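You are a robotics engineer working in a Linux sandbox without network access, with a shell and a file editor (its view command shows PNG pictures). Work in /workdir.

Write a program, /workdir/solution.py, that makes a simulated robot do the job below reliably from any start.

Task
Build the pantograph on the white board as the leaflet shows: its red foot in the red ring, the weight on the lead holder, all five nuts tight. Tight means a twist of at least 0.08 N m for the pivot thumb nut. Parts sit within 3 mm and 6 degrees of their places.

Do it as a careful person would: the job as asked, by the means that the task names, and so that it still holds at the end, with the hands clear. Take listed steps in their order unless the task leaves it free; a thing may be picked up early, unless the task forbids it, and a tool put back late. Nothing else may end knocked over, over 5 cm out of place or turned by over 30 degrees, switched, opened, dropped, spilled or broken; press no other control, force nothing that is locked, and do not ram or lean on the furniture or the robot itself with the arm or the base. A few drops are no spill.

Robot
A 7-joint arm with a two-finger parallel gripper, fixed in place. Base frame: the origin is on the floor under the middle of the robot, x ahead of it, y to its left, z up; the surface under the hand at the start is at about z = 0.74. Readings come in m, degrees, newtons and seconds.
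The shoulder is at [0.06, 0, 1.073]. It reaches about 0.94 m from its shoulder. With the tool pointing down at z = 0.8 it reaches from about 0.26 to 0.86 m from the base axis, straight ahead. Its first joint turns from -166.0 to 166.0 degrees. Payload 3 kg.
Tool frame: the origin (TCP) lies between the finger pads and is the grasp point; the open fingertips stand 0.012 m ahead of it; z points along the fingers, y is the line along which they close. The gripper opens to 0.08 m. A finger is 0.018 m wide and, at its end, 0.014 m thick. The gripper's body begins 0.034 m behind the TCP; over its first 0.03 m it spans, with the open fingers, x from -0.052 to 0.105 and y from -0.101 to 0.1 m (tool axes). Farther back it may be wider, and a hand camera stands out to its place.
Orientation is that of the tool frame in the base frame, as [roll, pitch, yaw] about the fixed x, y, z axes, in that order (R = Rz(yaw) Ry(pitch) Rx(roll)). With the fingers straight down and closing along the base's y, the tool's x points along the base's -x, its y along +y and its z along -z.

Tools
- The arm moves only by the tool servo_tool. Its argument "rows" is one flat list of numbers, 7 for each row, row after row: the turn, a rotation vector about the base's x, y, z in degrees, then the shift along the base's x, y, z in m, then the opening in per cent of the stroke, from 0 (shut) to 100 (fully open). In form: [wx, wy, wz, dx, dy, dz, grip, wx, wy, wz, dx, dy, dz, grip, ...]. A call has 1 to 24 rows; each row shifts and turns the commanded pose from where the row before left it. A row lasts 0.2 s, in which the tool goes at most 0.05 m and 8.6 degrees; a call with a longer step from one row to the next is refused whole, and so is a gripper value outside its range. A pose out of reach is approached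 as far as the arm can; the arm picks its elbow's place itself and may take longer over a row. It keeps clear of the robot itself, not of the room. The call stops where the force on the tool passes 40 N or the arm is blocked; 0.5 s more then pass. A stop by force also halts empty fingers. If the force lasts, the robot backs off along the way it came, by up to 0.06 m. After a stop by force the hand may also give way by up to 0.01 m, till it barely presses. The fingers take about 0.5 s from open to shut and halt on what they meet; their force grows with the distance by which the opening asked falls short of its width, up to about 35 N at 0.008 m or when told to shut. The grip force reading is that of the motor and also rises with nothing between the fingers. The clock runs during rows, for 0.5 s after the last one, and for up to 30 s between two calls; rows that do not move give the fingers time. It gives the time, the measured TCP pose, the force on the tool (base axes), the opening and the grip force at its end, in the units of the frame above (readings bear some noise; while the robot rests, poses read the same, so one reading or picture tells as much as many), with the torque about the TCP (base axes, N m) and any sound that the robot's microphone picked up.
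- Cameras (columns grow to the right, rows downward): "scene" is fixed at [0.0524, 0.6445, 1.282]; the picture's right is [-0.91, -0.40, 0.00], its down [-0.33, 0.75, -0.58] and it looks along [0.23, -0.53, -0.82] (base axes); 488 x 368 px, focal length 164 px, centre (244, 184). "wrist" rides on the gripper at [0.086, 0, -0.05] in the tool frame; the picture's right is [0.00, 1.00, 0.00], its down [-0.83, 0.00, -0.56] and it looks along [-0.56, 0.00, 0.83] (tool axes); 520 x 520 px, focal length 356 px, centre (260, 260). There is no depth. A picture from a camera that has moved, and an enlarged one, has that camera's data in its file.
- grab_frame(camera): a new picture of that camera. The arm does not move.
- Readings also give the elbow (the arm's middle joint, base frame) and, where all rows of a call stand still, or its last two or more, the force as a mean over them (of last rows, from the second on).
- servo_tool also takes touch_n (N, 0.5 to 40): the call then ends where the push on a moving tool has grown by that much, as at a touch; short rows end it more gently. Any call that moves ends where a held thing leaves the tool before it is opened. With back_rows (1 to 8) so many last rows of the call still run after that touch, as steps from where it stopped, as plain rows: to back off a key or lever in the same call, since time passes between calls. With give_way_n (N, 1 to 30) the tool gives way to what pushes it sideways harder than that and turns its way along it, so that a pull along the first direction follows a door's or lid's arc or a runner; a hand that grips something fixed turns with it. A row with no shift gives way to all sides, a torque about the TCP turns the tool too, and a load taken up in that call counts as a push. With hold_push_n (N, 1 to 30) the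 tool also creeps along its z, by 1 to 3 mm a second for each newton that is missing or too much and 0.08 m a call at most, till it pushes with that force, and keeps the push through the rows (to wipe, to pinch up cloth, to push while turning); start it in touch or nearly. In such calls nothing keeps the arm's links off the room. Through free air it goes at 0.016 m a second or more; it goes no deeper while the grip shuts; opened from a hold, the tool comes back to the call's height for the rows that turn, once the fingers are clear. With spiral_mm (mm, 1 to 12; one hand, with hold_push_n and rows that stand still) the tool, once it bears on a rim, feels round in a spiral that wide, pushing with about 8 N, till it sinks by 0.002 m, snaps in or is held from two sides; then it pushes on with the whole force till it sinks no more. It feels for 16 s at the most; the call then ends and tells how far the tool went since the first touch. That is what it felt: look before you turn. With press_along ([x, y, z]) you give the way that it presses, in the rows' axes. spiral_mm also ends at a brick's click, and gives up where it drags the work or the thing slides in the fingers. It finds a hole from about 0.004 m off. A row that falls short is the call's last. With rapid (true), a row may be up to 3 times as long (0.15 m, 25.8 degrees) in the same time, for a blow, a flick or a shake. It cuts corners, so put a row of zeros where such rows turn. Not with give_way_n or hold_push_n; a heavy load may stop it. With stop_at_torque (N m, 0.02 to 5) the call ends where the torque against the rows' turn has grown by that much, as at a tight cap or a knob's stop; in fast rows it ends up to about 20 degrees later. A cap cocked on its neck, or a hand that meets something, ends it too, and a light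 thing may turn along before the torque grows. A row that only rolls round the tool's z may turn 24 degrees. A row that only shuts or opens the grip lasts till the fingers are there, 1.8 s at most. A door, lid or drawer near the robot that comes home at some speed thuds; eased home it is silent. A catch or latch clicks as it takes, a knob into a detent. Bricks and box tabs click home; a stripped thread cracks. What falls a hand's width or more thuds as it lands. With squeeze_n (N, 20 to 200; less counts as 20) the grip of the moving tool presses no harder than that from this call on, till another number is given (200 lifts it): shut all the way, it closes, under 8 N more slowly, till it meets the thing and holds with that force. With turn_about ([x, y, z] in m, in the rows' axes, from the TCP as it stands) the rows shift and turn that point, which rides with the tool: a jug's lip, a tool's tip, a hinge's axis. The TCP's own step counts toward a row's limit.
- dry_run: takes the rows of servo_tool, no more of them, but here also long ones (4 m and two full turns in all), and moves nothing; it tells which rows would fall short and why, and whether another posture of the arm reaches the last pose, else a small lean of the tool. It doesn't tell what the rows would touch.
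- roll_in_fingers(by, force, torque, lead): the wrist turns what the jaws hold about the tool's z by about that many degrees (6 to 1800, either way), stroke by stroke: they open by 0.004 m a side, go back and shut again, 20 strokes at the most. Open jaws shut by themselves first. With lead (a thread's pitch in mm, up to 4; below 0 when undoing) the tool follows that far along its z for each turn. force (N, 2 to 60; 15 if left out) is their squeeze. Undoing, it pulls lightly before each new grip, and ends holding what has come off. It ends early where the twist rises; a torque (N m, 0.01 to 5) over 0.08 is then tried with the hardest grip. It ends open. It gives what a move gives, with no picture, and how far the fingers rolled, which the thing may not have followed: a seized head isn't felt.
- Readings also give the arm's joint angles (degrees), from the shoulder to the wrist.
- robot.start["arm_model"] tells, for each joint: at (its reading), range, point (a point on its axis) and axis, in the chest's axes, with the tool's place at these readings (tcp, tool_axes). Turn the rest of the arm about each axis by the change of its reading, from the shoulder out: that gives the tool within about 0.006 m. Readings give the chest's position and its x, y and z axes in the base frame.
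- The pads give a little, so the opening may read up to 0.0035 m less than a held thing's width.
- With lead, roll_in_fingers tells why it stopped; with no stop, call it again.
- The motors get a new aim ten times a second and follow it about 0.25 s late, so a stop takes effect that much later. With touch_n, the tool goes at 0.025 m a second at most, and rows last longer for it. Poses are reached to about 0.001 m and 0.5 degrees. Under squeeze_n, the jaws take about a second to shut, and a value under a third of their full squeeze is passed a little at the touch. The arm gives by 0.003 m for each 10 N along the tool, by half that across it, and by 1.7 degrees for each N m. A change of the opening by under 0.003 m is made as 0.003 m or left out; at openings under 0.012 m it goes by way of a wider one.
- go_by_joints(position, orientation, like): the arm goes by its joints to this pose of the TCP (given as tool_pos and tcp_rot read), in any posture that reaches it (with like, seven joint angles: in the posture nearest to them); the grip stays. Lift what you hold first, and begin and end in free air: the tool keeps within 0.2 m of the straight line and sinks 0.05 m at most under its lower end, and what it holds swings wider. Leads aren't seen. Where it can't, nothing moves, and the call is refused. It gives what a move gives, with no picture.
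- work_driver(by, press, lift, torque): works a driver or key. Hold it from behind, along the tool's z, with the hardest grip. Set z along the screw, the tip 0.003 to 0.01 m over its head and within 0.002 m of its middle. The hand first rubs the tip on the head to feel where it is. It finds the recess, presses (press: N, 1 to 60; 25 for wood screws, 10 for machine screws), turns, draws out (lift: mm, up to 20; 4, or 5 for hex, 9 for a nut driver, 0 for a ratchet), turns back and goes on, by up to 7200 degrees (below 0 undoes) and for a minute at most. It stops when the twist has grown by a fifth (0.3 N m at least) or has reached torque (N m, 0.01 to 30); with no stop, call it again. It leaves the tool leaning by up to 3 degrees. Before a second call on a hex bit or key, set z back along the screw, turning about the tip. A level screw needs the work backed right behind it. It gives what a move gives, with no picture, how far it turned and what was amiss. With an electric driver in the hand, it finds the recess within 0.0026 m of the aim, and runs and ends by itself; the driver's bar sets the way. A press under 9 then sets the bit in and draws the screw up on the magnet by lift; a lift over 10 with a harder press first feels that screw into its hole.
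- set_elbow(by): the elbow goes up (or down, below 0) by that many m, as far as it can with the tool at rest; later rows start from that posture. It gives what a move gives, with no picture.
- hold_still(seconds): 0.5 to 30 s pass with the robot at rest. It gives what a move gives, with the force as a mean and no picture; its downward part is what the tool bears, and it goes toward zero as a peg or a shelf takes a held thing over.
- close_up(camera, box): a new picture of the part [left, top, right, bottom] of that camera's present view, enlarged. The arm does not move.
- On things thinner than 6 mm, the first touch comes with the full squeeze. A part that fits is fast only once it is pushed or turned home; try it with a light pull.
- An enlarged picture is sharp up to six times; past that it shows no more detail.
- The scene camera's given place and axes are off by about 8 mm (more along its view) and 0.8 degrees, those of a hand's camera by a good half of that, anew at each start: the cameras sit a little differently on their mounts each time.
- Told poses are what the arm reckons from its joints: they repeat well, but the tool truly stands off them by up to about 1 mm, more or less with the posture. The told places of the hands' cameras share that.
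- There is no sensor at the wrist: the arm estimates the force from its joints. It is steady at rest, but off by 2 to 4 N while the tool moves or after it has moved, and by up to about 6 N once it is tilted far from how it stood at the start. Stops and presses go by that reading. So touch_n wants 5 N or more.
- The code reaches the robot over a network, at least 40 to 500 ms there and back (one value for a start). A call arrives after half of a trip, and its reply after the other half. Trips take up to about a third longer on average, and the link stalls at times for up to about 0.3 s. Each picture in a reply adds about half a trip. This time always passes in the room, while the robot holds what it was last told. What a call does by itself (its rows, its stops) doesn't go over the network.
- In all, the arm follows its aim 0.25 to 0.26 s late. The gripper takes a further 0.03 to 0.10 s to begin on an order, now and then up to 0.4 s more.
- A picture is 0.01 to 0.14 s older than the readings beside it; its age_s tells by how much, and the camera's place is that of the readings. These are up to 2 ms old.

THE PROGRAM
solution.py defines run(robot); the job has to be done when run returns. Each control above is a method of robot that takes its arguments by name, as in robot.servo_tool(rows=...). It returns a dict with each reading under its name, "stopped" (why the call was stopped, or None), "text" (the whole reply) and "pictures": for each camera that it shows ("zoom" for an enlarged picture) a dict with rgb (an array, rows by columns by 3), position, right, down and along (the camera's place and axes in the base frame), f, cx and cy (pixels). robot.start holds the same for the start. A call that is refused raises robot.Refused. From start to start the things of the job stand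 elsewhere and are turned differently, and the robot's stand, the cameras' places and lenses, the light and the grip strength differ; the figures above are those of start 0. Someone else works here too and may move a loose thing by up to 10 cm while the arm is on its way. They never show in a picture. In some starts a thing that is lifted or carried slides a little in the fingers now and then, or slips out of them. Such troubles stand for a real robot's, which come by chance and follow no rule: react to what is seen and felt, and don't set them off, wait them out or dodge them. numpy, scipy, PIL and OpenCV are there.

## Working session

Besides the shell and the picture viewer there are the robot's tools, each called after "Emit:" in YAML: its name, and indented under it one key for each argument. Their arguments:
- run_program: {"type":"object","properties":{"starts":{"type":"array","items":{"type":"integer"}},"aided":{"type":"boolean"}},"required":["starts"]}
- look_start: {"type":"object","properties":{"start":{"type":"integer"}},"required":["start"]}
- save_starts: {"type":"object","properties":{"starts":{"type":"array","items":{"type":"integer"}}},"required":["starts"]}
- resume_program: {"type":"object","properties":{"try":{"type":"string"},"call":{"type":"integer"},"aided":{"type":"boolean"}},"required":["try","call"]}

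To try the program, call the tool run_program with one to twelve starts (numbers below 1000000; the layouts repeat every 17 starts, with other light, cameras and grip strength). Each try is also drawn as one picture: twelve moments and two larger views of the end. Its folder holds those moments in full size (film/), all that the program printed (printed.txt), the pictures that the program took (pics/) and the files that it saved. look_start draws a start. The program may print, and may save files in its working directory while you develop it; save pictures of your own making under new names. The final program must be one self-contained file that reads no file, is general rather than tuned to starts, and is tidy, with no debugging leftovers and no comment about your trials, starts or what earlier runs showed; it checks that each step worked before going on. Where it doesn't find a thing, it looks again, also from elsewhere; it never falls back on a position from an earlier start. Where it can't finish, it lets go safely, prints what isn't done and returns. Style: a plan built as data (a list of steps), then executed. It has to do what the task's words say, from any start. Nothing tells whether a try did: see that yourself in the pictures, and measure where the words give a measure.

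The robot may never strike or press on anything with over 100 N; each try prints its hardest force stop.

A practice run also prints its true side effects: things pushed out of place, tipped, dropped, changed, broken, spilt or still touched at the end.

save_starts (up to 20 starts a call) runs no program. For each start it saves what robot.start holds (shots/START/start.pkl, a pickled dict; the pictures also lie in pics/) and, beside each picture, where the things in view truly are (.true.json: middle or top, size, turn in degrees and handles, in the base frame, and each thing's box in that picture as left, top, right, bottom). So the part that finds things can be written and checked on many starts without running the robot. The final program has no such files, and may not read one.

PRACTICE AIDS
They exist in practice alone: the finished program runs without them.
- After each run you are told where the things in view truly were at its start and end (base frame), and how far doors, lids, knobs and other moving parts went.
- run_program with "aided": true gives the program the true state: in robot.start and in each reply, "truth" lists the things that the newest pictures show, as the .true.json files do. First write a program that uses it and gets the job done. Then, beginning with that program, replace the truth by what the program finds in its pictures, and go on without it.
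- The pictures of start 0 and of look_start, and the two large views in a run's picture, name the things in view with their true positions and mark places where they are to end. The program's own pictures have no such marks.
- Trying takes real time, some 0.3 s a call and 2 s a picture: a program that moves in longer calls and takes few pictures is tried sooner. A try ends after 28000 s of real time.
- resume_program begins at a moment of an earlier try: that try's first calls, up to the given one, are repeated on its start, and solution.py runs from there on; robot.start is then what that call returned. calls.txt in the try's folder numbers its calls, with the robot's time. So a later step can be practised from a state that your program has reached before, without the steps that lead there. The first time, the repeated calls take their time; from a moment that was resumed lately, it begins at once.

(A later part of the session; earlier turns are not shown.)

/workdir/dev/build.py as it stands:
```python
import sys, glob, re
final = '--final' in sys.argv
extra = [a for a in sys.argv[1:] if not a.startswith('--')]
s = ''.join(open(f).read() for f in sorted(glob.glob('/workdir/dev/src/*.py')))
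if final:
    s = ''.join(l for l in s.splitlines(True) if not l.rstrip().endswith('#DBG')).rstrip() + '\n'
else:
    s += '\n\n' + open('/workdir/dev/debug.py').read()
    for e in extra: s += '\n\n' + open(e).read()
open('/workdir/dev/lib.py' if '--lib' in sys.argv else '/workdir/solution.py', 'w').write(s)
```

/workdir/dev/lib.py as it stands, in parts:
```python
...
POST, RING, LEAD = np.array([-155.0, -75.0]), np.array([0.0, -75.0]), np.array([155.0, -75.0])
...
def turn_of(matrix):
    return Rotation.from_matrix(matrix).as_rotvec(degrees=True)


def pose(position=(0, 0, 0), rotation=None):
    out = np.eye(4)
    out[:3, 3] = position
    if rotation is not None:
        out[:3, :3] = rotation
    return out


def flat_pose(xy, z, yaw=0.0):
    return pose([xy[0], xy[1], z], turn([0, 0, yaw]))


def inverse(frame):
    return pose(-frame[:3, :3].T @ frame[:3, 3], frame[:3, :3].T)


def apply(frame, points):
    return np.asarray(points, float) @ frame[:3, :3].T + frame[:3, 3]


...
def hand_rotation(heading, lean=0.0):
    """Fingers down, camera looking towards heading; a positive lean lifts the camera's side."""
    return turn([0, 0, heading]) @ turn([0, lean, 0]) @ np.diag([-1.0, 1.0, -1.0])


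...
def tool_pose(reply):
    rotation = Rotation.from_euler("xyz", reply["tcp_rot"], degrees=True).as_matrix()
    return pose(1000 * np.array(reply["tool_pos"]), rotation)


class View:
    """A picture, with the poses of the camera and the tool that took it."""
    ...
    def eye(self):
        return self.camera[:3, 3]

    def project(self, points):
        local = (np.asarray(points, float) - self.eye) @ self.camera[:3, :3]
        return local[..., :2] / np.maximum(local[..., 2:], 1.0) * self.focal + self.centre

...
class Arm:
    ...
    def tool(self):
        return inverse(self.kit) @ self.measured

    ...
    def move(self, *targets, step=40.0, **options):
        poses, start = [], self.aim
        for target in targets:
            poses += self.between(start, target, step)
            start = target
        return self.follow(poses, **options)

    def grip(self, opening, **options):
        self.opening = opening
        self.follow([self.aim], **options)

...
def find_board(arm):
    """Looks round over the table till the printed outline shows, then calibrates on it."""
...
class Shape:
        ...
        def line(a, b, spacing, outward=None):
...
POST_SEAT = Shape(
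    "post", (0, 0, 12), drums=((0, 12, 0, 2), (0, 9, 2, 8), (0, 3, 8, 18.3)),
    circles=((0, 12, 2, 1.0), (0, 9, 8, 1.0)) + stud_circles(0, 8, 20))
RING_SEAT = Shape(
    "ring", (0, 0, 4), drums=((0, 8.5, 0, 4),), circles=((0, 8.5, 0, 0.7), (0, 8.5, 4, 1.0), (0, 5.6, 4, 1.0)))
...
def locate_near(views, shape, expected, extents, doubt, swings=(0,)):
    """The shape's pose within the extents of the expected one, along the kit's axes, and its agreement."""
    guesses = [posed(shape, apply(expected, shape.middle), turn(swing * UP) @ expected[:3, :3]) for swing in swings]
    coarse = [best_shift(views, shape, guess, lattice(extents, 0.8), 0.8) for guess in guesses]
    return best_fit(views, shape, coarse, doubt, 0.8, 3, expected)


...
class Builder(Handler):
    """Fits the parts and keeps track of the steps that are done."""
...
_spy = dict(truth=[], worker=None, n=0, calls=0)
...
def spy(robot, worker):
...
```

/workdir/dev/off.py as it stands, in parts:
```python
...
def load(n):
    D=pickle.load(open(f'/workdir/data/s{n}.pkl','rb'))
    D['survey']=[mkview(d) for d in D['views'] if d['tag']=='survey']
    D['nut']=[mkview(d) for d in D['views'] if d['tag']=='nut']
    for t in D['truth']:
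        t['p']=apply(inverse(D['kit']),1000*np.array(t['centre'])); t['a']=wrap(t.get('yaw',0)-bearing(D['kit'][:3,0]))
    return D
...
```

```bash
cd /workdir; sed -n 271,530p dev/src/i_work.py
```

```text
        self.placed, self.misses = {}, 0

    def fetch(self, step):
        """Returns a part for the step: held so that it can be fitted, or else found on its seat."""
        goal = raised(step.goal(), step.drop)
        for _ in range(6):
            part = self.find(step.shape)
            if step.shape is not NUT and step.carries(part):
                return part
            leans = LEANS if step.shape is not NUT else (0,) * (part.tilt < 5)
            grasp = choose_grasp(self.arm, part, grasps(part, leans), lambda hold: placings(step.shape, goal, hold),
                                 self.bench.obstacles(part))
            if grasp:
                (self.reach_for if step.carries(part) else self.take)(part, *grasp)
                return part
            if step.shape.slabs or step.carries(part):
                break
            self.restage(part)
        raise Trouble(f"the {step.shape.name} cannot be taken as it lies")

    def seat_viewpoints(self, step, tool):
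        """Two poses near this one from which the step's seats show past the fingers and the held part."""
        obstacles = self.bench.obstacles(self.held)
        if not step.shape.slabs:
            return [self.standing_off(tool, (x, 0, z - step.travel), obstacles) for x, z in ((-50, -45), (0, -22))]

        def merit(there):
            view = self.arm.foresee(there)
            view.blockers = [(step.shape, there @ self.hold)]
            places = [flat_pose(xy, 0) for xy in step.sites]
            shares = [len(visible_edges(view, step.seat, place)[0])
                      / len(step.seat.edges(apply(inverse(place), view.eye))[0]) for place in places]
            return min(shares) + np.mean(shares) - np.linalg.norm(gap(tool, there)[0]) / 300

        return [max((self.standing_off(tool, (x, side * y, -45), obstacles) for x in (0, -30, 30) for y in (32, 46, 60)),
                    key=merit) for side in (1, -1)]

    def measure_seats(self, step, tool):
        """Where the step's seats truly are, seen from near the pose that the part goes on from."""
        views, found = [], []
        for viewpoint in self.seat_viewpoints(step, tool):
            self.travel(viewpoint)
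            if not views:
                self.arm.lift_elbow()
            views.append(self.arm.photo([[*xy, step.seat.middle[2]] for xy in step.sites], 18))
            views[-1].blockers = [(step.shape, views[-1].tool @ self.hold)]
        for xy in step.sites:
            place, fit = locate_near(views, step.seat, flat_pose(xy, 0), (7, 7, 0), [4, 4, 0.4, 0.3, 0.3, 0.1])
            report("seat", Part(step.seat, place), fit, views, flat_pose(xy, 0))  #DBG
            found.append(apply(place, step.seat.middle)[:2])
            if fit < 0.4:
                raise Disturbed(f"the {step.seat.name} is not seen in its place")
        if len(found) == 2 and abs(np.linalg.norm(found[1] - found[0]) - PITCH) > 3:
            raise Disturbed("the studs do not stand as far apart as the holes")
        return found

    def goal_for(self, step, seats):
        """The part's pose on these seats. The short pale bar is aimed so that the long dark one will span both studs."""
        if step.shape is not SHORT_PALE:
            return step.goal(seats)
        apex = next(apply(p.place, (2 * PITCH, 0, 0))[:2] for p in self.placed.values() if p.shape is LONG_PALE)
        spread = np.degrees(np.arccos(min(1.0, np.linalg.norm(apex - seats[0]) / 2 / PITCH)))
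        return flat_pose(seats[0], step.height, bearing(apex - seats[0]) - spread)

    def put_on(self, step):
        """Lowers the held part onto its seats. Returns the pose that it is to end in."""
        shape, obstacles = step.shape, self.bench.obstacles(self.held)
        nominal = raised(step.goal(), step.enough / 2)
        options = placings(shape, nominal, self.hold)
        if shape is NUT:
            options = [(tool, abs(self.arm.wrist_turn(tool) - 130) / 30) for tool, _ in options]
        tool = best_of(self.arm, options, shape.width + 8, obstacles)[1]
        if tool is None:
            raise BadHold(f"the hand has no room to fit the {shape.name}")
        turned = inverse(nominal) @ tool @ self.hold
        goal = self.goal_for(step, self.measure_seats(step, tool)) @ turned
        for _ in range(3):
            self.travel(raised(goal @ inverse(self.hold), step.travel + 12))
            if self.look_in_hand() < 3:
                break
        tool = shifted(goal @ inverse(self.hold), 1.2 * (self.misses > 1) * towards(137.5 * self.misses))
        if (angle_between(tool[:3, 2], -UP) > shape.most_lean + 0.5
                or room(raised(tool, step.enough / 2), hand_boxes(shape.width), obstacles).min() <= 0):
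            raise BadHold(f"the {shape.name} has slid in the fingers")
        self.home_in(raised(tool, step.travel + 3))
        report_hover(self, goal)  #DBG
        short = step.drop + self.lower(raised(tool, step.drop), 6)
        print("lowered", round(short, 2), file=_log)  #DBG
        if short > step.enough or (shape.slabs and self.look_in_hand() > 1.5):
            self.misses += 1
            self.rise(step.travel + 12, 5.0)
            self.look_in_hand()
            raise Trouble(f"the {shape.name} did not go onto the {step.seat.name}")
        return goal

    def measure_seated(self, part, goal):
        """How far off its goal's height the part's first end or its middle is; endless if it is not seen there."""
        shape = part.shape
        views = [self.arm.photo(apply(goal, shape.hull(20.0)), 10)]
        if shape.slabs or shape is HOLDER:
            self.arm.grip(80.0)
            avoid = [heading_of(views[0].tool)] * (shape is HOLDER)
            views.append(self.look(part.middle, 130 + np.ptp(shape.hull()[:, 0]) / 2.5, (30, 20, 10, 0)[len(avoid) * 3:],
                                   avoid, 0.5 * np.ptp(shape.hull(), axis=0).max() + 15))
        for view in views:
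            view.blockers = self.bench.in_front_of(part)
        if shape.slabs:
            place, fit = locate_near(views, shape, goal, (3, 3, 3), [2, 2, 3, 0.5, 2, 1], (-1, 0, 1))
        else:
            place, fit = locate_near(views, shape, raised(goal, 2), (2.5, 2.5, 5), [1.2, 1.2, 4, 0.5, 0.5, 1])
        report("seated", Part(shape, place), fit, views, goal)  #DBG
        if fit < 0.45:
            return np.inf
        part.place = place
        heights = strays(shape, place, goal)[:, 2]
        return max(abs(heights[0]), abs(heights.mean()))

    def start_thread(self):
        """Turns the held nut about its own axis while it bears lightly on the stud."""
        arm, part = self.arm, self.held
        start, nut = arm.aim, (arm.aim @ self.hold)[:3, 3]
        arm.follow([pose(nut - (0.6 + THREAD_PITCH * angle / 360) * UP, turn(-angle * UP)) @ pose(-nut) @ start
                    for angle in np.arange(0, arm.wrist_turn(start) - STROKE_TO, 7.5)], squeeze_n=LIGHT_SQUEEZE)
        self.check_hold()
        part.place, part.score, self.held = arm.tool @ self.hold, JUST_HANDLED, None

    def straddle(self, nut, home):
        """Opens, winds the wrist back and centres the fingers on the nut. Returns how far it stands over its home."""
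        arm = self.arm
        arm.wind(STROKE_FROM, NUT.width + 11)
        height = self.measure_seated(nut, flat_pose(nut.middle, home))
        if height == np.inf:
            raise Disturbed("the nut is not seen on its stud")
        tool = pose([*nut.middle[:2], home + FINGERTIP + 3], hand_rotation(heading_of(arm.aim)))
        if np.linalg.norm(gap(arm.tool, tool)[0]) > 0.5 or angle_between(arm.tool[:3, 2], -UP) > 0.6:
            self.home_in(tool)
        return height

    def turn_nut(self, to, step, torque, push=0.0):
        """Grips the nut and rolls the wrist on to this turn. Returns whether the nut resisted on the way."""
        arm = self.arm
        stopped = arm.wind(to, 0.0, push, step, squeeze_n=LIGHT_SQUEEZE, stop_at_torque=torque)
        if abs(arm.width - NUT.width) > 4.5 or "torque" not in (stopped or "torque"):
            arm.grip(arm.width + 4)
            self.rise(30)
            raise Disturbed("the fingers lost the nut")
        return bool(stopped)

    def feels_tight(self):
        """Turns the nut on slowly, and tells whether it bore the twist twice in a row.

        The twist is what opening the fingers takes off the wrist. They roll only a little way past the stop,
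        as pads that slide over the nut's corners turn it back.
        """
        arm, twists = self.arm, [0.0]
        for _ in range(4):
            if not self.turn_nut(arm.wrist_turn(arm.aim) - 60, 3.0, TIGHT + 0.01):
                break
            arm.wind(arm.wrist_turn(arm.aim) - 4, 0.0, step=2.0)
            loaded = arm.reply["ft_torque"][2]
            arm.grip(NUT.width + 11)
            twists.append(loaded - arm.reply["ft_torque"][2])
            print("twist", round(twists[-1], 2), "h", round(heading_of(arm.tool), 1), file=_log)  #DBG
            if min(twists[-2:]) > TIGHT:
                return True
            arm.wind(arm.wrist_turn(arm.aim) + 14, NUT.width + 11)
        return False

    def tighten(self, nut, home):
        """Runs the nut down its stud till it is felt to be tight. One that stays high up is taken off again."""
        arm, resisted = self.arm, False
        for stroke in range(24):
            height = self.straddle(nut, home)
            print("stroke", stroke, round(height, 2), file=_log)  #DBG
            firm = resisted and self.feels_tight()
            if firm and height < 2.4:
                report_tight(self, nut)  #DBG
                return self.rise(45)
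            if firm or (stroke > 12 and height > 2.4):
                break
            resisted = self.turn_nut(STROKE_TO, 22.0, TIGHT + 0.04, 0.8) or height < 1.5
        for _ in range(3):
            arm.unscrew(THREAD_PITCH)
            if abs(arm.width - NUT.width) < 4.5:
                arm.opening = 0.0
                self.held, self.hold = nut, pose((0, 0, arm.tool[2, 3] - home - 4.5), hand_rotation(0))
                self.rise(18, 6.0)
                self.look_in_hand()
                break
        raise Disturbed("the nut did not run down its thread")

    def fit(self, step):
        part = self.held or self.fetch(step)
        goal = self.put_on(step) if self.held else step.goal([part.middle[:2]])
        if step.shape is NUT:
            if self.held:
                self.start_thread()
            self.tighten(part, step.height)
        elif self.held:
            self.let_go()
            if self.measure_seated(part, goal) > 2.8:
                raise Trouble(f"the {part.shape.name} is not seated")
        part.fitted, self.placed[step], self.misses = True, part, 0

    # -- Checking -------------------------------------------------------------------------------

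    def look_over(self):
        """Measures the fitted parts against the printed outline. Raises if one has left its place."""
        arm = self.arm
        arm.grip(80.0)
        whole = self.look(np.array([0.0, 0.0, 10.0]), 310, (30, 20, 10, 0), [0, 180])
        whole.blockers = [(part.shape, part.place) for part in self.placed.values()]
        before = arm.kit
        if not follow_board(arm, whole):
            raise Trouble("the board's outline is not seen")
        print("registered", (inverse(before) @ arm.kit)[:3, 3].round(2), file=_log)  #DBG
        covered = any(part.shape.colour == "dark" for part in self.placed.values())
        for step, part in list(self.placed.items()):
            shape = part.shape
            if shape is WASHER and covered:
                continue
            view = whole if shape.slabs else arm.photo(apply(part.place, shape.hull(20.0)), 12)
            view.blockers = [(p.shape, p.place) for p in self.placed.values() if p is not part]
            expected = raised(part.place, step.height - part.place[2, 3])
            place, fit = locate_near([view], shape, expected, (6, 6, 0), [4, 4, 0.3, 0.2, 0.2, 3],
                                     np.arange(-3, 3.1, 0.5) if shape.slabs else (0,))
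            report("review", Part(shape, place), fit, [view], step.goal())  #DBG
            if fit < 0.4:
                part.fitted, part.score = False, JUST_HANDLED
                del self.placed[step]
                raise Trouble(f"the {shape.name} is no longer in its place")
            part.place = place

    def square_up(self, part, goal):
        """Closes the fingers on a fitted bar where it ought to lie, which swings it there."""
        there = Part(part.shape, goal)
        grasp = choose_grasp(self.arm, there, squeezes(there), None, self.bench.obstacles(part))
        if grasp is None:
            raise Trouble(f"the hand has no room to set the {part.shape.name} straight")
        self.reach_for(part, *grasp)
        for opening in [*np.linspace(grasp[1], part.shape.width + 0.5, 6)[1:], grasp[1]]:
            self.arm.grip(opening)
        self.rise(45)

    def review(self, slack):
        """Sees that all is in place, and swings the bars onto their outline where the play lets them lie beside it."""
        for _ in range(5):
            self.look_over()
            aside = {step: np.abs(strays(step.shape, part.place, step.goal())[:, 1]).max()
                     for step, part in self.placed.items() if step.shape.slabs}
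            print("aside", np.round(list(aside.values()), 2), file=_log)  #DBG
            step = next((step for step in aside if aside[step] > slack), None)
            if step is None:
                return
            self.square_up(self.placed[step], step.goal())
            slack = min(slack + 0.3, 2.6)
        raise Trouble("the bars do not come to lie on their outline")
```

```bash
cd /workdir; cp -r dev/src tmp/src_027; cat > dev/x_cal.py <<'EOF'
def run(robot):
    builder = Builder(robot); spy(robot, builder); arm = builder.arm
    log = []
    tag = ['cal']
    plain = arm.photo
    def photo(*a, **k):
        v = plain(*a, **k)
        log.append(dict(tag=tag[0], rgb=cv2.imencode('.png', v.rgb)[1], f=v.focal, c=v.centre, told=v.told, reply=tool_pose(arm.reply), opening=v.opening, q=arm.reply['joint angles']))
        return v
    arm.photo = photo
    find_board(arm)
    outward = arm.outward([0, 0])
    arm.opening = 80.0
    tag[0] = 'ring'
    for h in (-85, 5, 95, 185):
        arm.move(pose([*RING, 24], hand_rotation(outward + h)))
        arm.photo(); arm.photo([[*RING, 4]], 16)
    tag[0] = 'far'
    for h in (185, 95, 5, -85):
        arm.move(pose([0, -20, 170], hand_rotation(outward + h)))
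        arm.photo()
    tag[0] = 'post'
    for h in (-85, 5, 95, 185):
        arm.move(pose([*POST, 44], hand_rotation(outward + h)))
        arm.photo([[*POST, 12]], 20)
    tag[0] = 'shut'
    arm.move(pose([0, 30, 80], hand_rotation(outward)))
    for o in (30.0, 14.0, 0.0):
        arm.grip(o)
        arm.photo(apply(arm.tool, [[0, 0, 0]]), 32)
    pickle.dump(dict(log=log, kit=arm.kit, mount=arm.mount, correction=arm.correction, scene={k: v for k, v in robot.start['pictures']['scene'].items() if k != 'rgb'}, truth=_spy['truth']), open('cal.pkl', 'wb'))
EOF
python3 dev/build.py dev/x_cal.py; ls runs | tail -14; grep -n "blocked\|stopped" runs/027*67*/trace.txt | cut -c1-260 | head -8
```

```text
025_start46
025_start50
027_start51
027_start54
027_start55
027_start56
027_start57
027_start58
027_start59
027_start60
027_start61
027_start63
027_start66
027_start67
17:   # 24 40.3 servo_tool {'rows': 20, 'touch_n': 6} [-0.4 14.3 12. ] h80.2 l0.3 F [0.6, -0.3, 1.6] T [0.1, 0.07, -0.01] w 0.0294 0.1 q 58 -20 -19 stopped in row 14: the force on the tool changed by as much as was asked; the commanded pose now lies on the row
81:   # 90 144.4 servo_tool {'rows': 3, 'touch_n': 6} [ 27.5 -42.   15.7] h-130.6 l1.3 F [1.1, -0.7, 2.2] T [0.0, 0.15, -0.13] w 0.0212 25.4 q 14 13 -139 stopped in row 3: the force on the tool changed by as much as was asked; the commanded pose now lies on th
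138:   # 146 212.4 servo_tool {'rows': 5, 'touch_n': 6} [ -0.1 108.5  40.7] h44.7 l0.2 F [0.3, 0.3, -0.3] T [0.06, 0.04, -0.14] w 0.0178 24.9 q 44 -8 32 stopped in row 3: the force on the tool changed by as much as was asked; the commanded pose now lies on the
186:   # 190 266.5 servo_tool {'rows': 5, 'touch_n': 6} [  0.1 108.8  30.9] h45.1 l0.3 F [1.1, 1.1, 1.6] T [-0.18, 0.01, -0.22] w 0.0172 25.4 q 44 -7 32 stopped in row 5: the force on the tool changed by as much as was asked; the commanded pose now lies on the
227:   # 227 314.9 servo_tool {'rows': 5, 'touch_n': 6} [ -0.7 108.9  34.7] h60.1 l0.1 F [-1.0, 0.8, 1.9] T [-0.22, -0.07, -0.05] w 0.0178 24.9 q 42 -5 18 stopped in row 5: the force on the tool changed by as much as was asked; the commanded pose now lies on t
276:   # 287 423.0 servo_tool {'rows': 9} [-468.6   82.1   80.9] h-151.7 l29.8 F [0.3, -0.2, 0.9] T [-0.1, 0.13, -0.19] w 0.0798 0.1 q 74 14 -54 the wrist leant on something, up to 32 N | stops so far: 1 | stopped in row 8: the arm was blocked; the commanded p
277:TROUBLE the hand did not get there: stopped in row 8: the arm was blocked; the commanded pose is now the measured one
281:   # 290 426.0 servo_tool {'rows': 4} [-481.5   86.2  103.3] h-150.8 l29.7 F [1.9, -0.9, 0.1] T [0.06, 0.03, -0.16] w 0.0798 0.1 q 74 15 -56 the wrist leant on something, up to 29 N | stops so far: 2 | stopped in row 3: the arm was blocked (hand on somethi
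```

Emit:
run_program:
  starts: [63,67,51,54,58,59,60,61]
  aided: true

```text
start 63: the program ran to its end; ended at 77 s after 56 calls; force stops 0; side effects: none; picture: runs/028_start63/film.png
truly, at the start (base frame, m): long pale bar middle [0.226, 0.608, 0.765], turned 45.0 degrees; short pale bar middle [0.094, 0.563, 0.76], turned 24.0 degrees; nylon washer middle [0.141, 0.714, 0.759], turned -45.0 degrees; nylon washer middle [0.184, 0.757, 0.759], turned -45.0 degrees; long dark bar middle [0.58, 0.255, 0.769], turned 45.0 degrees; short dark bar middle [0.583, 0.166, 0.764], turned 45.0 degrees; ring weight middle [0.747, 0.316, 0.755], turned 126.0 degrees; pivot thumb nut middle [0.763, 0.231, 0.755], turned 59.0 degrees; pivot thumb nut middle [0.476, 0.11, 0.751], turned -46.0 degrees; pivot thumb nut middle [0.637, 0.257, 0.755], turned 146.0 degrees; pivot thumb nut middle [0.536, 0.048, 0.751], turned 141.0 degrees; pivot thumb nut middle [0.699, 0.219, 0.755], turned 125.0 degrees
truly, at the end (base frame, m): long pale bar middle [0.226, 0.608, 0.765], turned 45.0 degrees; short pale bar middle [0.094, 0.563, 0.76], turned 24.0 degrees; nylon washer middle [0.141, 0.714, 0.759], turned -45.0 degrees; nylon washer middle [0.184, 0.757, 0.759], turned -45.0 degrees; long dark bar middle [0.58, 0.255, 0.769], turned 45.0 degrees; ring weight middle [0.747, 0.316, 0.755], turned 126.0 degrees; white drawing board middle [0.403, 0.431, 0.764], turned -45.0 degrees; pantograph kit board middle [0.403, 0.431, 0.76], turned -45.0 degrees; pantograph leaflet middle [0.591, 0.658, 0.873], turned -43.0 degrees

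start 67: the program ran to its end; ended at 85 s after 60 calls; force stops 0; side effects: none; picture: runs/028_start67/film.png
truly, at the start (base frame, m): long pale bar middle [0.297, 0.467, 0.765], turned 45.0 degrees; short pale bar middle [0.066, 0.477, 0.76], turned -30.0 degrees; nylon washer middle [0.127, 0.488, 0.759], turned -45.0 degrees; nylon washer middle [0.17, 0.53, 0.759], turned -45.0 degrees; nylon washer middle [0.212, 0.573, 0.759], turned -45.0 degrees; nylon washer middle [0.254, 0.615, 0.759], turned -45.0 degrees; long dark bar middle [0.651, 0.114, 0.769], turned 45.0 degrees; short dark bar middle [0.654, 0.025, 0.764], turned 45.0 degrees; lead holder middle [0.329, 0.591, 0.789], turned -45.0 degrees; ring weight middle [0.819, 0.168, 0.755], turned -61.0 degrees; pivot thumb nut middle [0.532, -0.016, 0.751], turned 130.0 degrees; pivot thumb nut middle [0.704, -0.025, 0.755], turned -45.0 degrees; pivot thumb nut middle [0.728, 0.042, 0.755], turned -17.0 degrees; pivot thumb nut middle [0.733, 0.111, 0.755], turned -63.0 degrees; pivot thumb nut middle [0.861, 0.115, 0.755], turned 124.0 degrees; white drawing board middle [0.474, 0.29, 0.764], turned -45.0 degrees
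truly, at the end (base frame, m): long pale bar middle [0.297, 0.467, 0.765], turned 45.0 degrees; short pale bar middle [0.066, 0.477, 0.76], turned -30.0 degrees; nylon washer middle [0.127, 0.488, 0.759], turned -45.0 degrees; nylon washer middle [0.17, 0.53, 0.759], turned -45.0 degrees; nylon washer middle [0.212, 0.573, 0.759], turned -45.0 degrees; nylon washer middle [0.254, 0.615, 0.759], turned -45.0 degrees; long dark bar middle [0.651, 0.114, 0.769], turned 45.0 degrees; lead holder middle [0.329, 0.591, 0.789], turned -45.0 degrees; ring weight middle [0.819, 0.168, 0.755], turned -61.0 degrees; white drawing board middle [0.474, 0.29, 0.764], turned -45.0 degrees; pantograph kit board middle [0.474, 0.29, 0.76], turned -45.0 degrees; pantograph leaflet middle [0.687, 0.505, 0.873], turned -43.0 degrees

start 51: the program ran to its end; ended at 85 s after 56 calls; force stops 0; side effects: none; picture: runs/028_start51/film.png
truly, at the start (base frame, m): long pale bar middle [0.262, 0.573, 0.765], turned 45.0 degrees; short pale bar middle [0.124, 0.561, 0.765], turned -143.0 degrees; nylon washer middle [0.177, 0.679, 0.759], turned -45.0 degrees; long dark bar middle [0.616, 0.22, 0.769], turned 45.0 degrees; short dark bar middle [0.619, 0.131, 0.764], turned 45.0 degrees; lead holder middle [0.293, 0.697, 0.789], turned -45.0 degrees; ring weight middle [0.729, 0.211, 0.755], turned 82.0 degrees; pivot thumb nut middle [0.655, 0.107, 0.755], turned 155.0 degrees; pivot thumb nut middle [0.608, 0.001, 0.755], turned -132.0 degrees; pivot thumb nut middle [0.722, 0.269, 0.755], turned 49.0 degrees; white drawing board middle [0.438, 0.396, 0.764], turned -45.0 degrees; pantograph kit board middle [0.438, 0.396, 0.76], turned -45.0 degrees
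truly, at the end (base frame, m): long pale bar middle [0.262, 0.573, 0.765], turned 45.0 degrees; short pale bar middle [0.124, 0.561, 0.765], turned -143.0 degrees; long dark bar middle [0.616, 0.22, 0.769], turned 45.0 degrees; short dark bar middle [0.619, 0.131, 0.764], turned 45.0 degrees; ring weight middle [0.729, 0.211, 0.755], turned 82.0 degrees; pivot thumb nut middle [0.608, 0.001, 0.755], turned -132.0 degrees; white drawing board middle [0.438, 0.396, 0.764], turned -45.0 degrees; pantograph kit board middle [0.438, 0.396, 0.76], turned -45.0 degrees; pantograph leaflet middle [0.628, 0.609, 0.873], turned -45.0 degrees

start 54: the program ran to its end; ended at 86 s after 58 calls; force stops 0; side effects: none; picture: runs/028_start54/film.png
truly, at the start (base frame, m): long pale bar middle [0.291, 0.501, 0.765], turned -138.0 degrees; short pale bar middle [0.172, 0.513, 0.765], turned 39.0 degrees; nylon washer middle [0.127, 0.559, 0.759], turned -45.0 degrees; nylon washer middle [0.17, 0.601, 0.759], turned -45.0 degrees; nylon washer middle [0.212, 0.643, 0.759], turned -45.0 degrees; nylon washer middle [0.255, 0.686, 0.759], turned -45.0 degrees; long dark bar middle [0.626, 0.166, 0.769], turned -141.0 degrees; short dark bar middle [0.654, 0.095, 0.764], turned 45.0 degrees; lead holder middle [0.329, 0.661, 0.789], turned -45.0 degrees; ring weight middle [0.767, 0.209, 0.755], turned -45.0 degrees; pivot thumb nut middle [0.744, 0.117, 0.755], turned 19.0 degrees; pivot thumb nut middle [0.74, 0.281, 0.755], turned 174.0 degrees; pivot thumb nut middle [0.802, 0.239, 0.755], turned -158.0 degrees; pivot thumb nut middle [0.618, -0.026, 0.751], turned 19.0 degrees; pivot thumb nut middle [0.728, 0.17, 0.755], turned -30.0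 degrees; white drawing board middle [0.474, 0.361, 0.764], turned -45.0 degrees
truly, at the end (base frame, m): long pale bar middle [0.291, 0.501, 0.765], turned -138.0 degrees; short pale bar middle [0.172, 0.513, 0.765], turned 39.0 degrees; nylon washer middle [0.127, 0.559, 0.759], turned -45.0 degrees; nylon washer middle [0.17, 0.601, 0.759], turned -45.0 degrees; nylon washer middle [0.212, 0.643, 0.759], turned -45.0 degrees; nylon washer middle [0.255, 0.686, 0.759], turned -45.0 degrees; long dark bar middle [0.626, 0.166, 0.769], turned -141.0 degrees; lead holder middle [0.329, 0.661, 0.789], turned -45.0 degrees; white drawing board middle [0.474, 0.361, 0.764], turned -45.0 degrees; pantograph kit board middle [0.474, 0.361, 0.76], turned -45.0 degrees; pantograph leaflet middle [0.669, 0.615, 0.873], turned -48.0 degrees

start 58: the program ran to its end; ended at 78 s after 56 calls; force stops 0; side effects: none; picture: runs/028_start58/film.png
truly, at the start (base frame, m): long pale bar middle [0.33, 0.656, 0.765], turned 43.0 degrees; short pale bar middle [0.209, 0.612, 0.765], turned 45.0 degrees; nylon washer middle [0.127, 0.629, 0.759], turned -45.0 degrees; nylon washer middle [0.17, 0.672, 0.759], turned -45.0 degrees; nylon washer middle [0.212, 0.714, 0.759], turned -45.0 degrees; long dark bar middle [0.651, 0.255, 0.769], turned 45.0 degrees; short dark bar middle [0.654, 0.166, 0.764], turned 45.0 degrees; lead holder middle [0.329, 0.732, 0.789], turned -45.0 degrees; ring weight middle [0.803, 0.265, 0.755], turned -128.0 degrees; pivot thumb nut middle [0.668, 0.121, 0.755], turned -137.0 degrees; pivot thumb nut middle [0.587, 0.075, 0.75], turned -167.0 degrees; pivot thumb nut middle [0.757, 0.209, 0.755], turned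 79.0 degrees; pivot thumb nut middle [0.803, 0.327, 0.755], turned 65.0 degrees; white drawing board middle [0.474, 0.431, 0.764], turned -45.0 degrees; pantograph kit board middle [0.474, 0.431, 0.76], turned -45.0 degrees
truly, at the end (base frame, m): long pale bar middle [0.33, 0.656, 0.765], turned 43.0 degrees; short pale bar middle [0.209, 0.612, 0.765], turned 45.0 degrees; long dark bar middle [0.651, 0.255, 0.769], turned 45.0 degrees; short dark bar middle [0.654, 0.166, 0.764], turned 45.0 degrees; ring weight middle [0.803, 0.265, 0.755], turned -128.0 degrees; pivot thumb nut middle [0.668, 0.121, 0.755], turned -137.0 degrees; pivot thumb nut middle [0.587, 0.075, 0.75], turned -167.0 degrees; pivot thumb nut middle [0.757, 0.209, 0.755], turned 79.0 degrees; pivot thumb nut middle [0.803, 0.327, 0.755], turned 65.0 degrees; white drawing board middle [0.474, 0.431, 0.764], turned -45.0 degrees; pantograph kit board middle [0.474, 0.431, 0.76], turned -45.0 degrees; pantograph leaflet middle [0.697, 0.693, 0.873], turned -51.0 degrees

start 59: the program ran to its end; ended at 97 s after 60 calls; force stops 0; side effects: none; picture: runs/028_start59/film.png
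truly, at the start (base frame, m): long pale bar middle [0.282, 0.52, 0.765], turned -130.0 degrees; short pale bar middle [0.244, 0.576, 0.765], turned 45.0 degrees; long dark bar middle [0.687, 0.22, 0.769], turned 45.0 degrees; short dark bar middle [0.689, 0.131, 0.764], turned 45.0 degrees; ring weight middle [0.774, 0.238, 0.755], turned -27.0 degrees; pivot thumb nut middle [0.678, 0.022, 0.755], turned -41.0 degrees; pivot thumb nut middle [0.739, 0.081, 0.755], turned -45.0 degrees; pivot thumb nut middle [0.577, 0.085, 0.751], turned -42.0 degrees; pivot thumb nut middle [0.829, 0.214, 0.755], turned -133.0 degrees; pivot thumb nut middle [0.799, 0.127, 0.755], turned -174.0 degrees
truly, at the end (base frame, m): long pale bar middle [0.282, 0.52, 0.765], turned -130.0 degrees; short pale bar middle [0.244, 0.576, 0.765], turned 45.0 degrees; long dark bar middle [0.687, 0.22, 0.769], turned 45.0 degrees; short dark bar middle [0.689, 0.131, 0.764], turned 45.0 degrees; ring weight middle [0.774, 0.238, 0.755], turned -27.0 degrees; pivot thumb nut middle [0.678, 0.022, 0.755], turned -41.0 degrees; pivot thumb nut middle [0.739, 0.081, 0.755], turned -45.0 degrees; pivot thumb nut middle [0.577, 0.085, 0.751], turned -42.0 degrees; pivot thumb nut middle [0.799, 0.127, 0.755], turned -174.0 degrees; white drawing board middle [0.509, 0.396, 0.764], turned -45.0 degrees; pantograph kit board middle [0.509, 0.396, 0.76], turned -45.0 degrees; pantograph leaflet middle [0.679, 0.683, 0.873], turned -41.0 degrees

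start 60: the program ran to its end; ended at 96 s after 56 calls; force stops 0; side effects: none; picture: runs/028_start60/film.png
truly, at the start (base frame, m): long pale bar middle [0.227, 0.46, 0.765], turned -130.0 degrees; short pale bar middle [0.173, 0.506, 0.765], turned 45.0 degrees; long dark bar middle [0.616, 0.149, 0.769], turned 45.0 degrees; short dark bar middle [0.619, 0.06, 0.764], turned 45.0 degrees; ring weight middle [0.699, 0.129, 0.755], turned -174.0 degrees; pivot thumb nut middle [0.819, 0.151, 0.755], turned 78.0 degrees; pivot thumb nut middle [0.629, 0.006, 0.755], turned 23.0 degrees; pivot thumb nut middle [0.689, 0.054, 0.755], turned -28.0 degrees; pivot thumb nut middle [0.782, 0.206, 0.755], turned -33.0 degrees; pivot thumb nut middle [0.741, 0.081, 0.755], turned -24.0 degrees; white drawing board middle [0.438, 0.325, 0.764], turned -45.0 degrees; pantograph kit board middle [0.438, 0.325, 0.76], turned -45.0 degrees
truly, at the end (base frame, m): long pale bar middle [0.227, 0.46, 0.765], turned -130.0 degrees; short pale bar middle [0.173, 0.506, 0.765], turned 45.0 degrees; long dark bar middle [0.616, 0.149, 0.769], turned 45.0 degrees; short dark bar middle [0.619, 0.06, 0.764], turned 45.0 degrees; ring weight middle [0.699, 0.129, 0.755], turned -174.0 degrees; pivot thumb nut middle [0.629, 0.006, 0.755], turned 23.0 degrees; white drawing board middle [0.438, 0.325, 0.764], turned -45.0 degrees; pantograph kit board middle [0.438, 0.325, 0.76], turned -45.0 degrees; pantograph leaflet middle [0.681, 0.57, 0.873], turned -37.0 degrees

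start 61: the program ran to its end; ended at 99 s after 58 calls; force stops 0; side effects: none; picture: runs/028_start61/film.png
truly, at the start (base frame, m): long pale bar middle [0.368, 0.467, 0.765], turned 45.0 degrees; short pale bar middle [0.248, 0.436, 0.765], turned -118.0 degrees; long dark bar middle [0.722, 0.114, 0.769], turned 45.0 degrees; short dark bar middle [0.725, 0.025, 0.764], turned 45.0 degrees; ring weight middle [0.837, 0.161, 0.755], turned 131.0 degrees; pivot thumb nut middle [0.731, -0.049, 0.755], turned -110.0 degrees; pivot thumb nut middle [0.685, -0.099, 0.751], turned -50.0 degrees; pivot thumb nut middle [0.768, -0.018, 0.755], turned 136.0 degrees; pivot thumb nut middle [0.844, 0.105, 0.755], turned 15.0 degrees; pivot thumb nut middle [0.915, 0.132, 0.755], turned 81.0 degrees; white drawing board middle [0.544, 0.29, 0.764], turned -45.0 degrees; pantograph kit board middle [0.544, 0.29, 0.76], turned -45.0 degrees
truly, at the end (base frame, m): long pale bar middle [0.368, 0.467, 0.765], turned 45.0 degrees; short pale bar middle [0.248, 0.436, 0.765], turned -118.0 degrees; long dark bar middle [0.722, 0.114, 0.769], turned 45.0 degrees; short dark bar middle [0.725, 0.025, 0.764], turned 45.0 degrees; ring weight middle [0.837, 0.161, 0.755], turned 131.0 degrees; pivot thumb nut middle [0.731, -0.049, 0.755], turned -110.0 degrees; pivot thumb nut middle [0.685, -0.099, 0.751], turned -50.0 degrees; pivot thumb nut middle [0.768, -0.018, 0.755], turned 136.0 degrees; pivot thumb nut middle [0.844, 0.105, 0.755], turned 15.0 degrees; white drawing board middle [0.544, 0.29, 0.764], turned -45.0 degrees; pantograph kit board middle [0.544, 0.29, 0.76], turned -45.0 degrees; pantograph leaflet middle [0.74, 0.553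, 0.873], turned -51.0 degrees
```

```bash
cd /workdir; python3 dev/build.py --lib; cat > tmp/c1.py <<'EOF'
import sys, pickle; sys.path.insert(0,'dev')
from lib import *
import lib
np.set_printoptions(suppress=True, precision=2, linewidth=200)
def views_of(D, tag):
    out=[]
    for e in D['log']:
        if e['tag']!=tag: continue
        T=e['told']
        pic=dict(rgb=cv2.imdecode(e['rgb'],1), f=e['f'], cx=e['c'][0]+.5, cy=e['c'][1]+.5, right=T[:3,0], down=T[:3,1], along=T[:3,2], position=T[:3,3]/1000)
        told=inverse(D['kit'])@T
        v=View(pic, told@D['correction'], told@inverse(D['mount'])); v.opening=e['opening']
        out.append(v)
    return out
if __name__=='__main__':
  for s in (63,67,51,54,58,59,60,61):
    D=pickle.load(open(f'runs/028_start{s}/cal.pkl','rb'))
    print(s,'corr',D['correction'][:3,3],turn_of(D['correction'][:3,:3]), 'scene',D['scene']['position'])
    for tag,shape,xy,sl in (('ring',RING_SEAT,RING,slice(1,None,2)),('post',POST_SEAT,POST,slice(None))):
        A=[];b=[];fs=[]
        for v in views_of(D,tag)[sl]:
            p,f=locate_near([v],shape,flat_pose(xy,0),(5,5,0),[4,4,.01,.01,.01,.01])
            A.append(np.c_[np.eye(2),v.tool[:2,:2]]); b.append(p[:2,3]-xy); fs.append(f)
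        A=np.concatenate(A);b=np.concatenate(b); x=np.linalg.lstsq(A,b,rcond=None)[0]
        print('  ',tag,'pos',x[:2],'toolerr',x[2:],'res',(A@x-b).std().round(2),np.round(fs,2))
EOF
python3 tmp/c1.py; for s in 63 67 51 54 58 59 60 61; do echo -n "$s: "; grep "in hand" runs/027_start$s/trace.txt | grep -v "bar" | sed 's/.* d \[\([^]]*\)\].*/\1/' | awk '{printf "(%s) ", $2}' | cut -c1-200; echo; done
```

```text
63 corr [ 2.18  2.22 -6.1 ] [ 0.26 -0.31  0.11] scene [0.22 0.65 1.28]
   ring pos [0.51 0.35] toolerr [-1.24  0.11] res 0.05 [0.98 0.98 0.97 0.97]
   post pos [0.49 0.11] toolerr [-0.67  0.17] res 0.18 [0.8  0.77 0.76 0.85]
67 corr [-0.34  1.88 -4.69] [-0.15 -0.21  0.15] scene [0.22 0.64 1.28]
   ring pos [-0.08  0.54] toolerr [-0.72  0.16] res 0.17 [0.98 0.96 0.98 0.98]
   post pos [0.04 0.58] toolerr [-0.49  0.05] res 0.12 [0.8  0.76 0.8  0.83]
51 corr [ 0.79 -5.32 -3.89] [-0.02  0.59  0.03] scene [ 0.4  -0.64  1.45]
   ring pos [0.05 0.51] toolerr [-0.23 -0.23] res 0.17 [0.97 0.97 0.97 0.98]
   post pos [-0.13  0.57] toolerr [ 0.1  -0.15] res 0.09 [0.77 0.75 0.73 0.82]
54 corr [ 6.08 -3.47 -8.58] [-0.15 -0.36 -0.01] scene [0.22 0.64 1.28]
   ring pos [0.39 0.05] toolerr [-0.56  0.45] res 0.08 [0.98 0.98 0.98 0.98]
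   post pos [ 0.18 -0.13] toolerr [-0.62  0.54] res 0.12 [0.82 0.8  0.77 0.83]
58 corr [1.47 1.15 1.75] [ 0.04 -0.31 -0.34] scene [ 0.4  -0.49  1.44]
   ring pos [-0.16  0.27] toolerr [-0.17 -0.44] res 0.09 [0.98 0.98 0.98 0.98]
   post pos [0.08 0.56] toolerr [-0.24 -0.42] res 0.13 [0.85 0.76 0.74 0.84]
59 corr [ 2.8   0.96 -3.74] [ 0.31 -0.34  0.19] scene [ 0.4  -0.49  1.29]
   ring pos [0.02 0.15] toolerr [-0.34  0.37] res 0.16 [0.98 0.97 0.97 0.96]
   post pos [-0.03  0.06] toolerr [-0.29  0.47] res 0.06 [0.83 0.78 0.73 0.83]
60 corr [ 2.94 -1.92 -2.27] [-0.61  0.21 -0.19] scene [ 0.22 -0.49  1.44]
   ring pos [0.03 0.54] toolerr [-0.54  0.01] res 0.06 [0.98 0.96 0.98 0.97]
   post pos [0.05 0.6 ] toolerr [-0.3  -0.02] res 0.09 [0.8  0.78 0.74 0.82]
61 corr [-2.17 -0.59 -2.12] [ 0.22  0.16 -0.23] scene [ 0.22 -0.49  1.29]
   ring pos [0.08 0.4 ] toolerr [-0.79  0.13] res 0.13 [0.98 0.97 0.98 0.98]
   post pos [0.04 0.38] toolerr [-0.52  0.06] res 0.17 [0.8  0.78 0.78 0.82]
63: (1.53) (-0.01) (1.54) (-0.02) (1.31) (-0.01) (1.52) (0.09) (1.58) (0.) (1.59) (0.) (1.53) (1.56) (1.56) (1.53) (1.56) (1.58) (1.58) (1.58) (1.56) (1.58) 

67: (0.16) (-0.01) (0.16) (0.01) (0.02) (-0.01) (0.45) (0.02) (0.3) (0.01) 

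51: 
54: 
58: (-0.09) (-0.11) (0.01) (-0.07) (0.01) (-0.13) (-0.) (-0.17) (-0.12) (0.) (-0.06) (0.03) (-0.16) (-0.02) (-0.11) (-0.1) (0.) (-0.13) (-0.19) (-0.07) (0.04) (-0.06) (0.04) 

59: (0.32) (0.02) (0.36) (0.31) (-0.01) (0.31) (0.01) (0.4) (-0.02) (0.33) (0.04) (0.29) (0.28) (0.) (0.32) (0.04) 

60: (0.21) (0.27) (0.02) (0.36) (0.22) (-0.01) (-0.07) (-0.06) (0.21) (0.) (0.21) (0.2) (0.21) (0.) (0.14) (0.12) (0.19) (0.02) (0.25) (0.12) (0.17) (0.02) (0.18) 

61: (0.15) (-0.01) (0.19) (0.05) (0.24) (-0.03) (0.46) (0.03) (0.17) (0.03) (0.12) (0.14) (0.03) (0.22) (0.17) (0.06) (0.2) (0.16) (0.03) (0.21) (0.08) 
```

```bash
cd /workdir; for s in 63 67 59; do grep -h "touched\|calibrated" runs/027_start$s/trace.txt runs/028_start$s/trace.txt; done; cat > tmp/c2.py <<'EOF'
import sys; sys.path.insert(0,'tmp')
from c1 import *
rows=[]
for s in (63,67,58):
    D=pickle.load(open(f'runs/028_start{s}/cal.pkl','rb'))
    ims=[]
    for v in views_of(D,'shut'):
        im=(255*(v.rgb/255.)**0.6).astype('u1').copy()
        for y in (0,-v.opening/2,v.opening/2):
            p=v.project(apply(v.tool,[[9,y,-10],[9,y,12]]))
            cv2.line(im,tuple((p[0]*16).astype(int).tolist()),tuple((p[1]*16).astype(int).tolist()),(0,255,255),1,cv2.LINE_AA,4)
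        ims.append(cv2.resize(im,(400,400)))
    rows.append(np.hstack(ims))
cv2.imwrite('tmp/v.png',np.vstack(rows)[...,::-1])
EOF
python3 tmp/c2.py
```

```text
calibrated [402.37 431.26 758.99] -45.04 [ 88.25   4.   -55.89] [ 0.09 -0.67 -0.03]
touched 0.259 [402.37 431.26 759.2 ] -45.03 [ 88.11   3.98 -56.18] [ 0.13 -0.67 -0.03]
calibrated [402.48 431.41 757.79] -45.13 [ 88.47   2.25 -54.55] [-0.   -0.34  0.17]
touched 0.306 [402.45 431.38 759.27] -45.06 [ 87.65   2.17 -56.59] [ 0.26 -0.31  0.11]
calibrated [473.68 288.66 758.75] -45.13 [ 87.45  -0.31 -54.66] [-0.17 -0.24  0.16]
touched 0.251 [473.68 288.66 758.75] -45.13 [ 87.45  -0.31 -54.67] [-0.17 -0.24  0.16]
calibrated [473.6  288.66 758.97] -45.12 [ 87.35  -0.42 -55.08] [-0.15 -0.21  0.15]
touched 0.219 [473.6  288.66 759.  ] -45.12 [ 87.33  -0.42 -55.12] [-0.15 -0.21  0.15]
calibrated [509.39 395.52 759.5 ] -45.05 [ 87.31   2.8  -54.54] [ 0.38 -0.35  0.19]
touched 0.282 [509.39 395.51 759.6 ] -45.05 [ 87.26   2.8  -54.7 ] [ 0.4  -0.35  0.19]
calibrated [509.39 395.5  759.32] -45.06 [ 87.22   2.85 -54.41] [ 0.36 -0.33  0.19]
touched 0.284 [509.39 395.51 759.06] -45.07 [ 87.35   2.87 -54.06] [ 0.31 -0.34  0.19]
```

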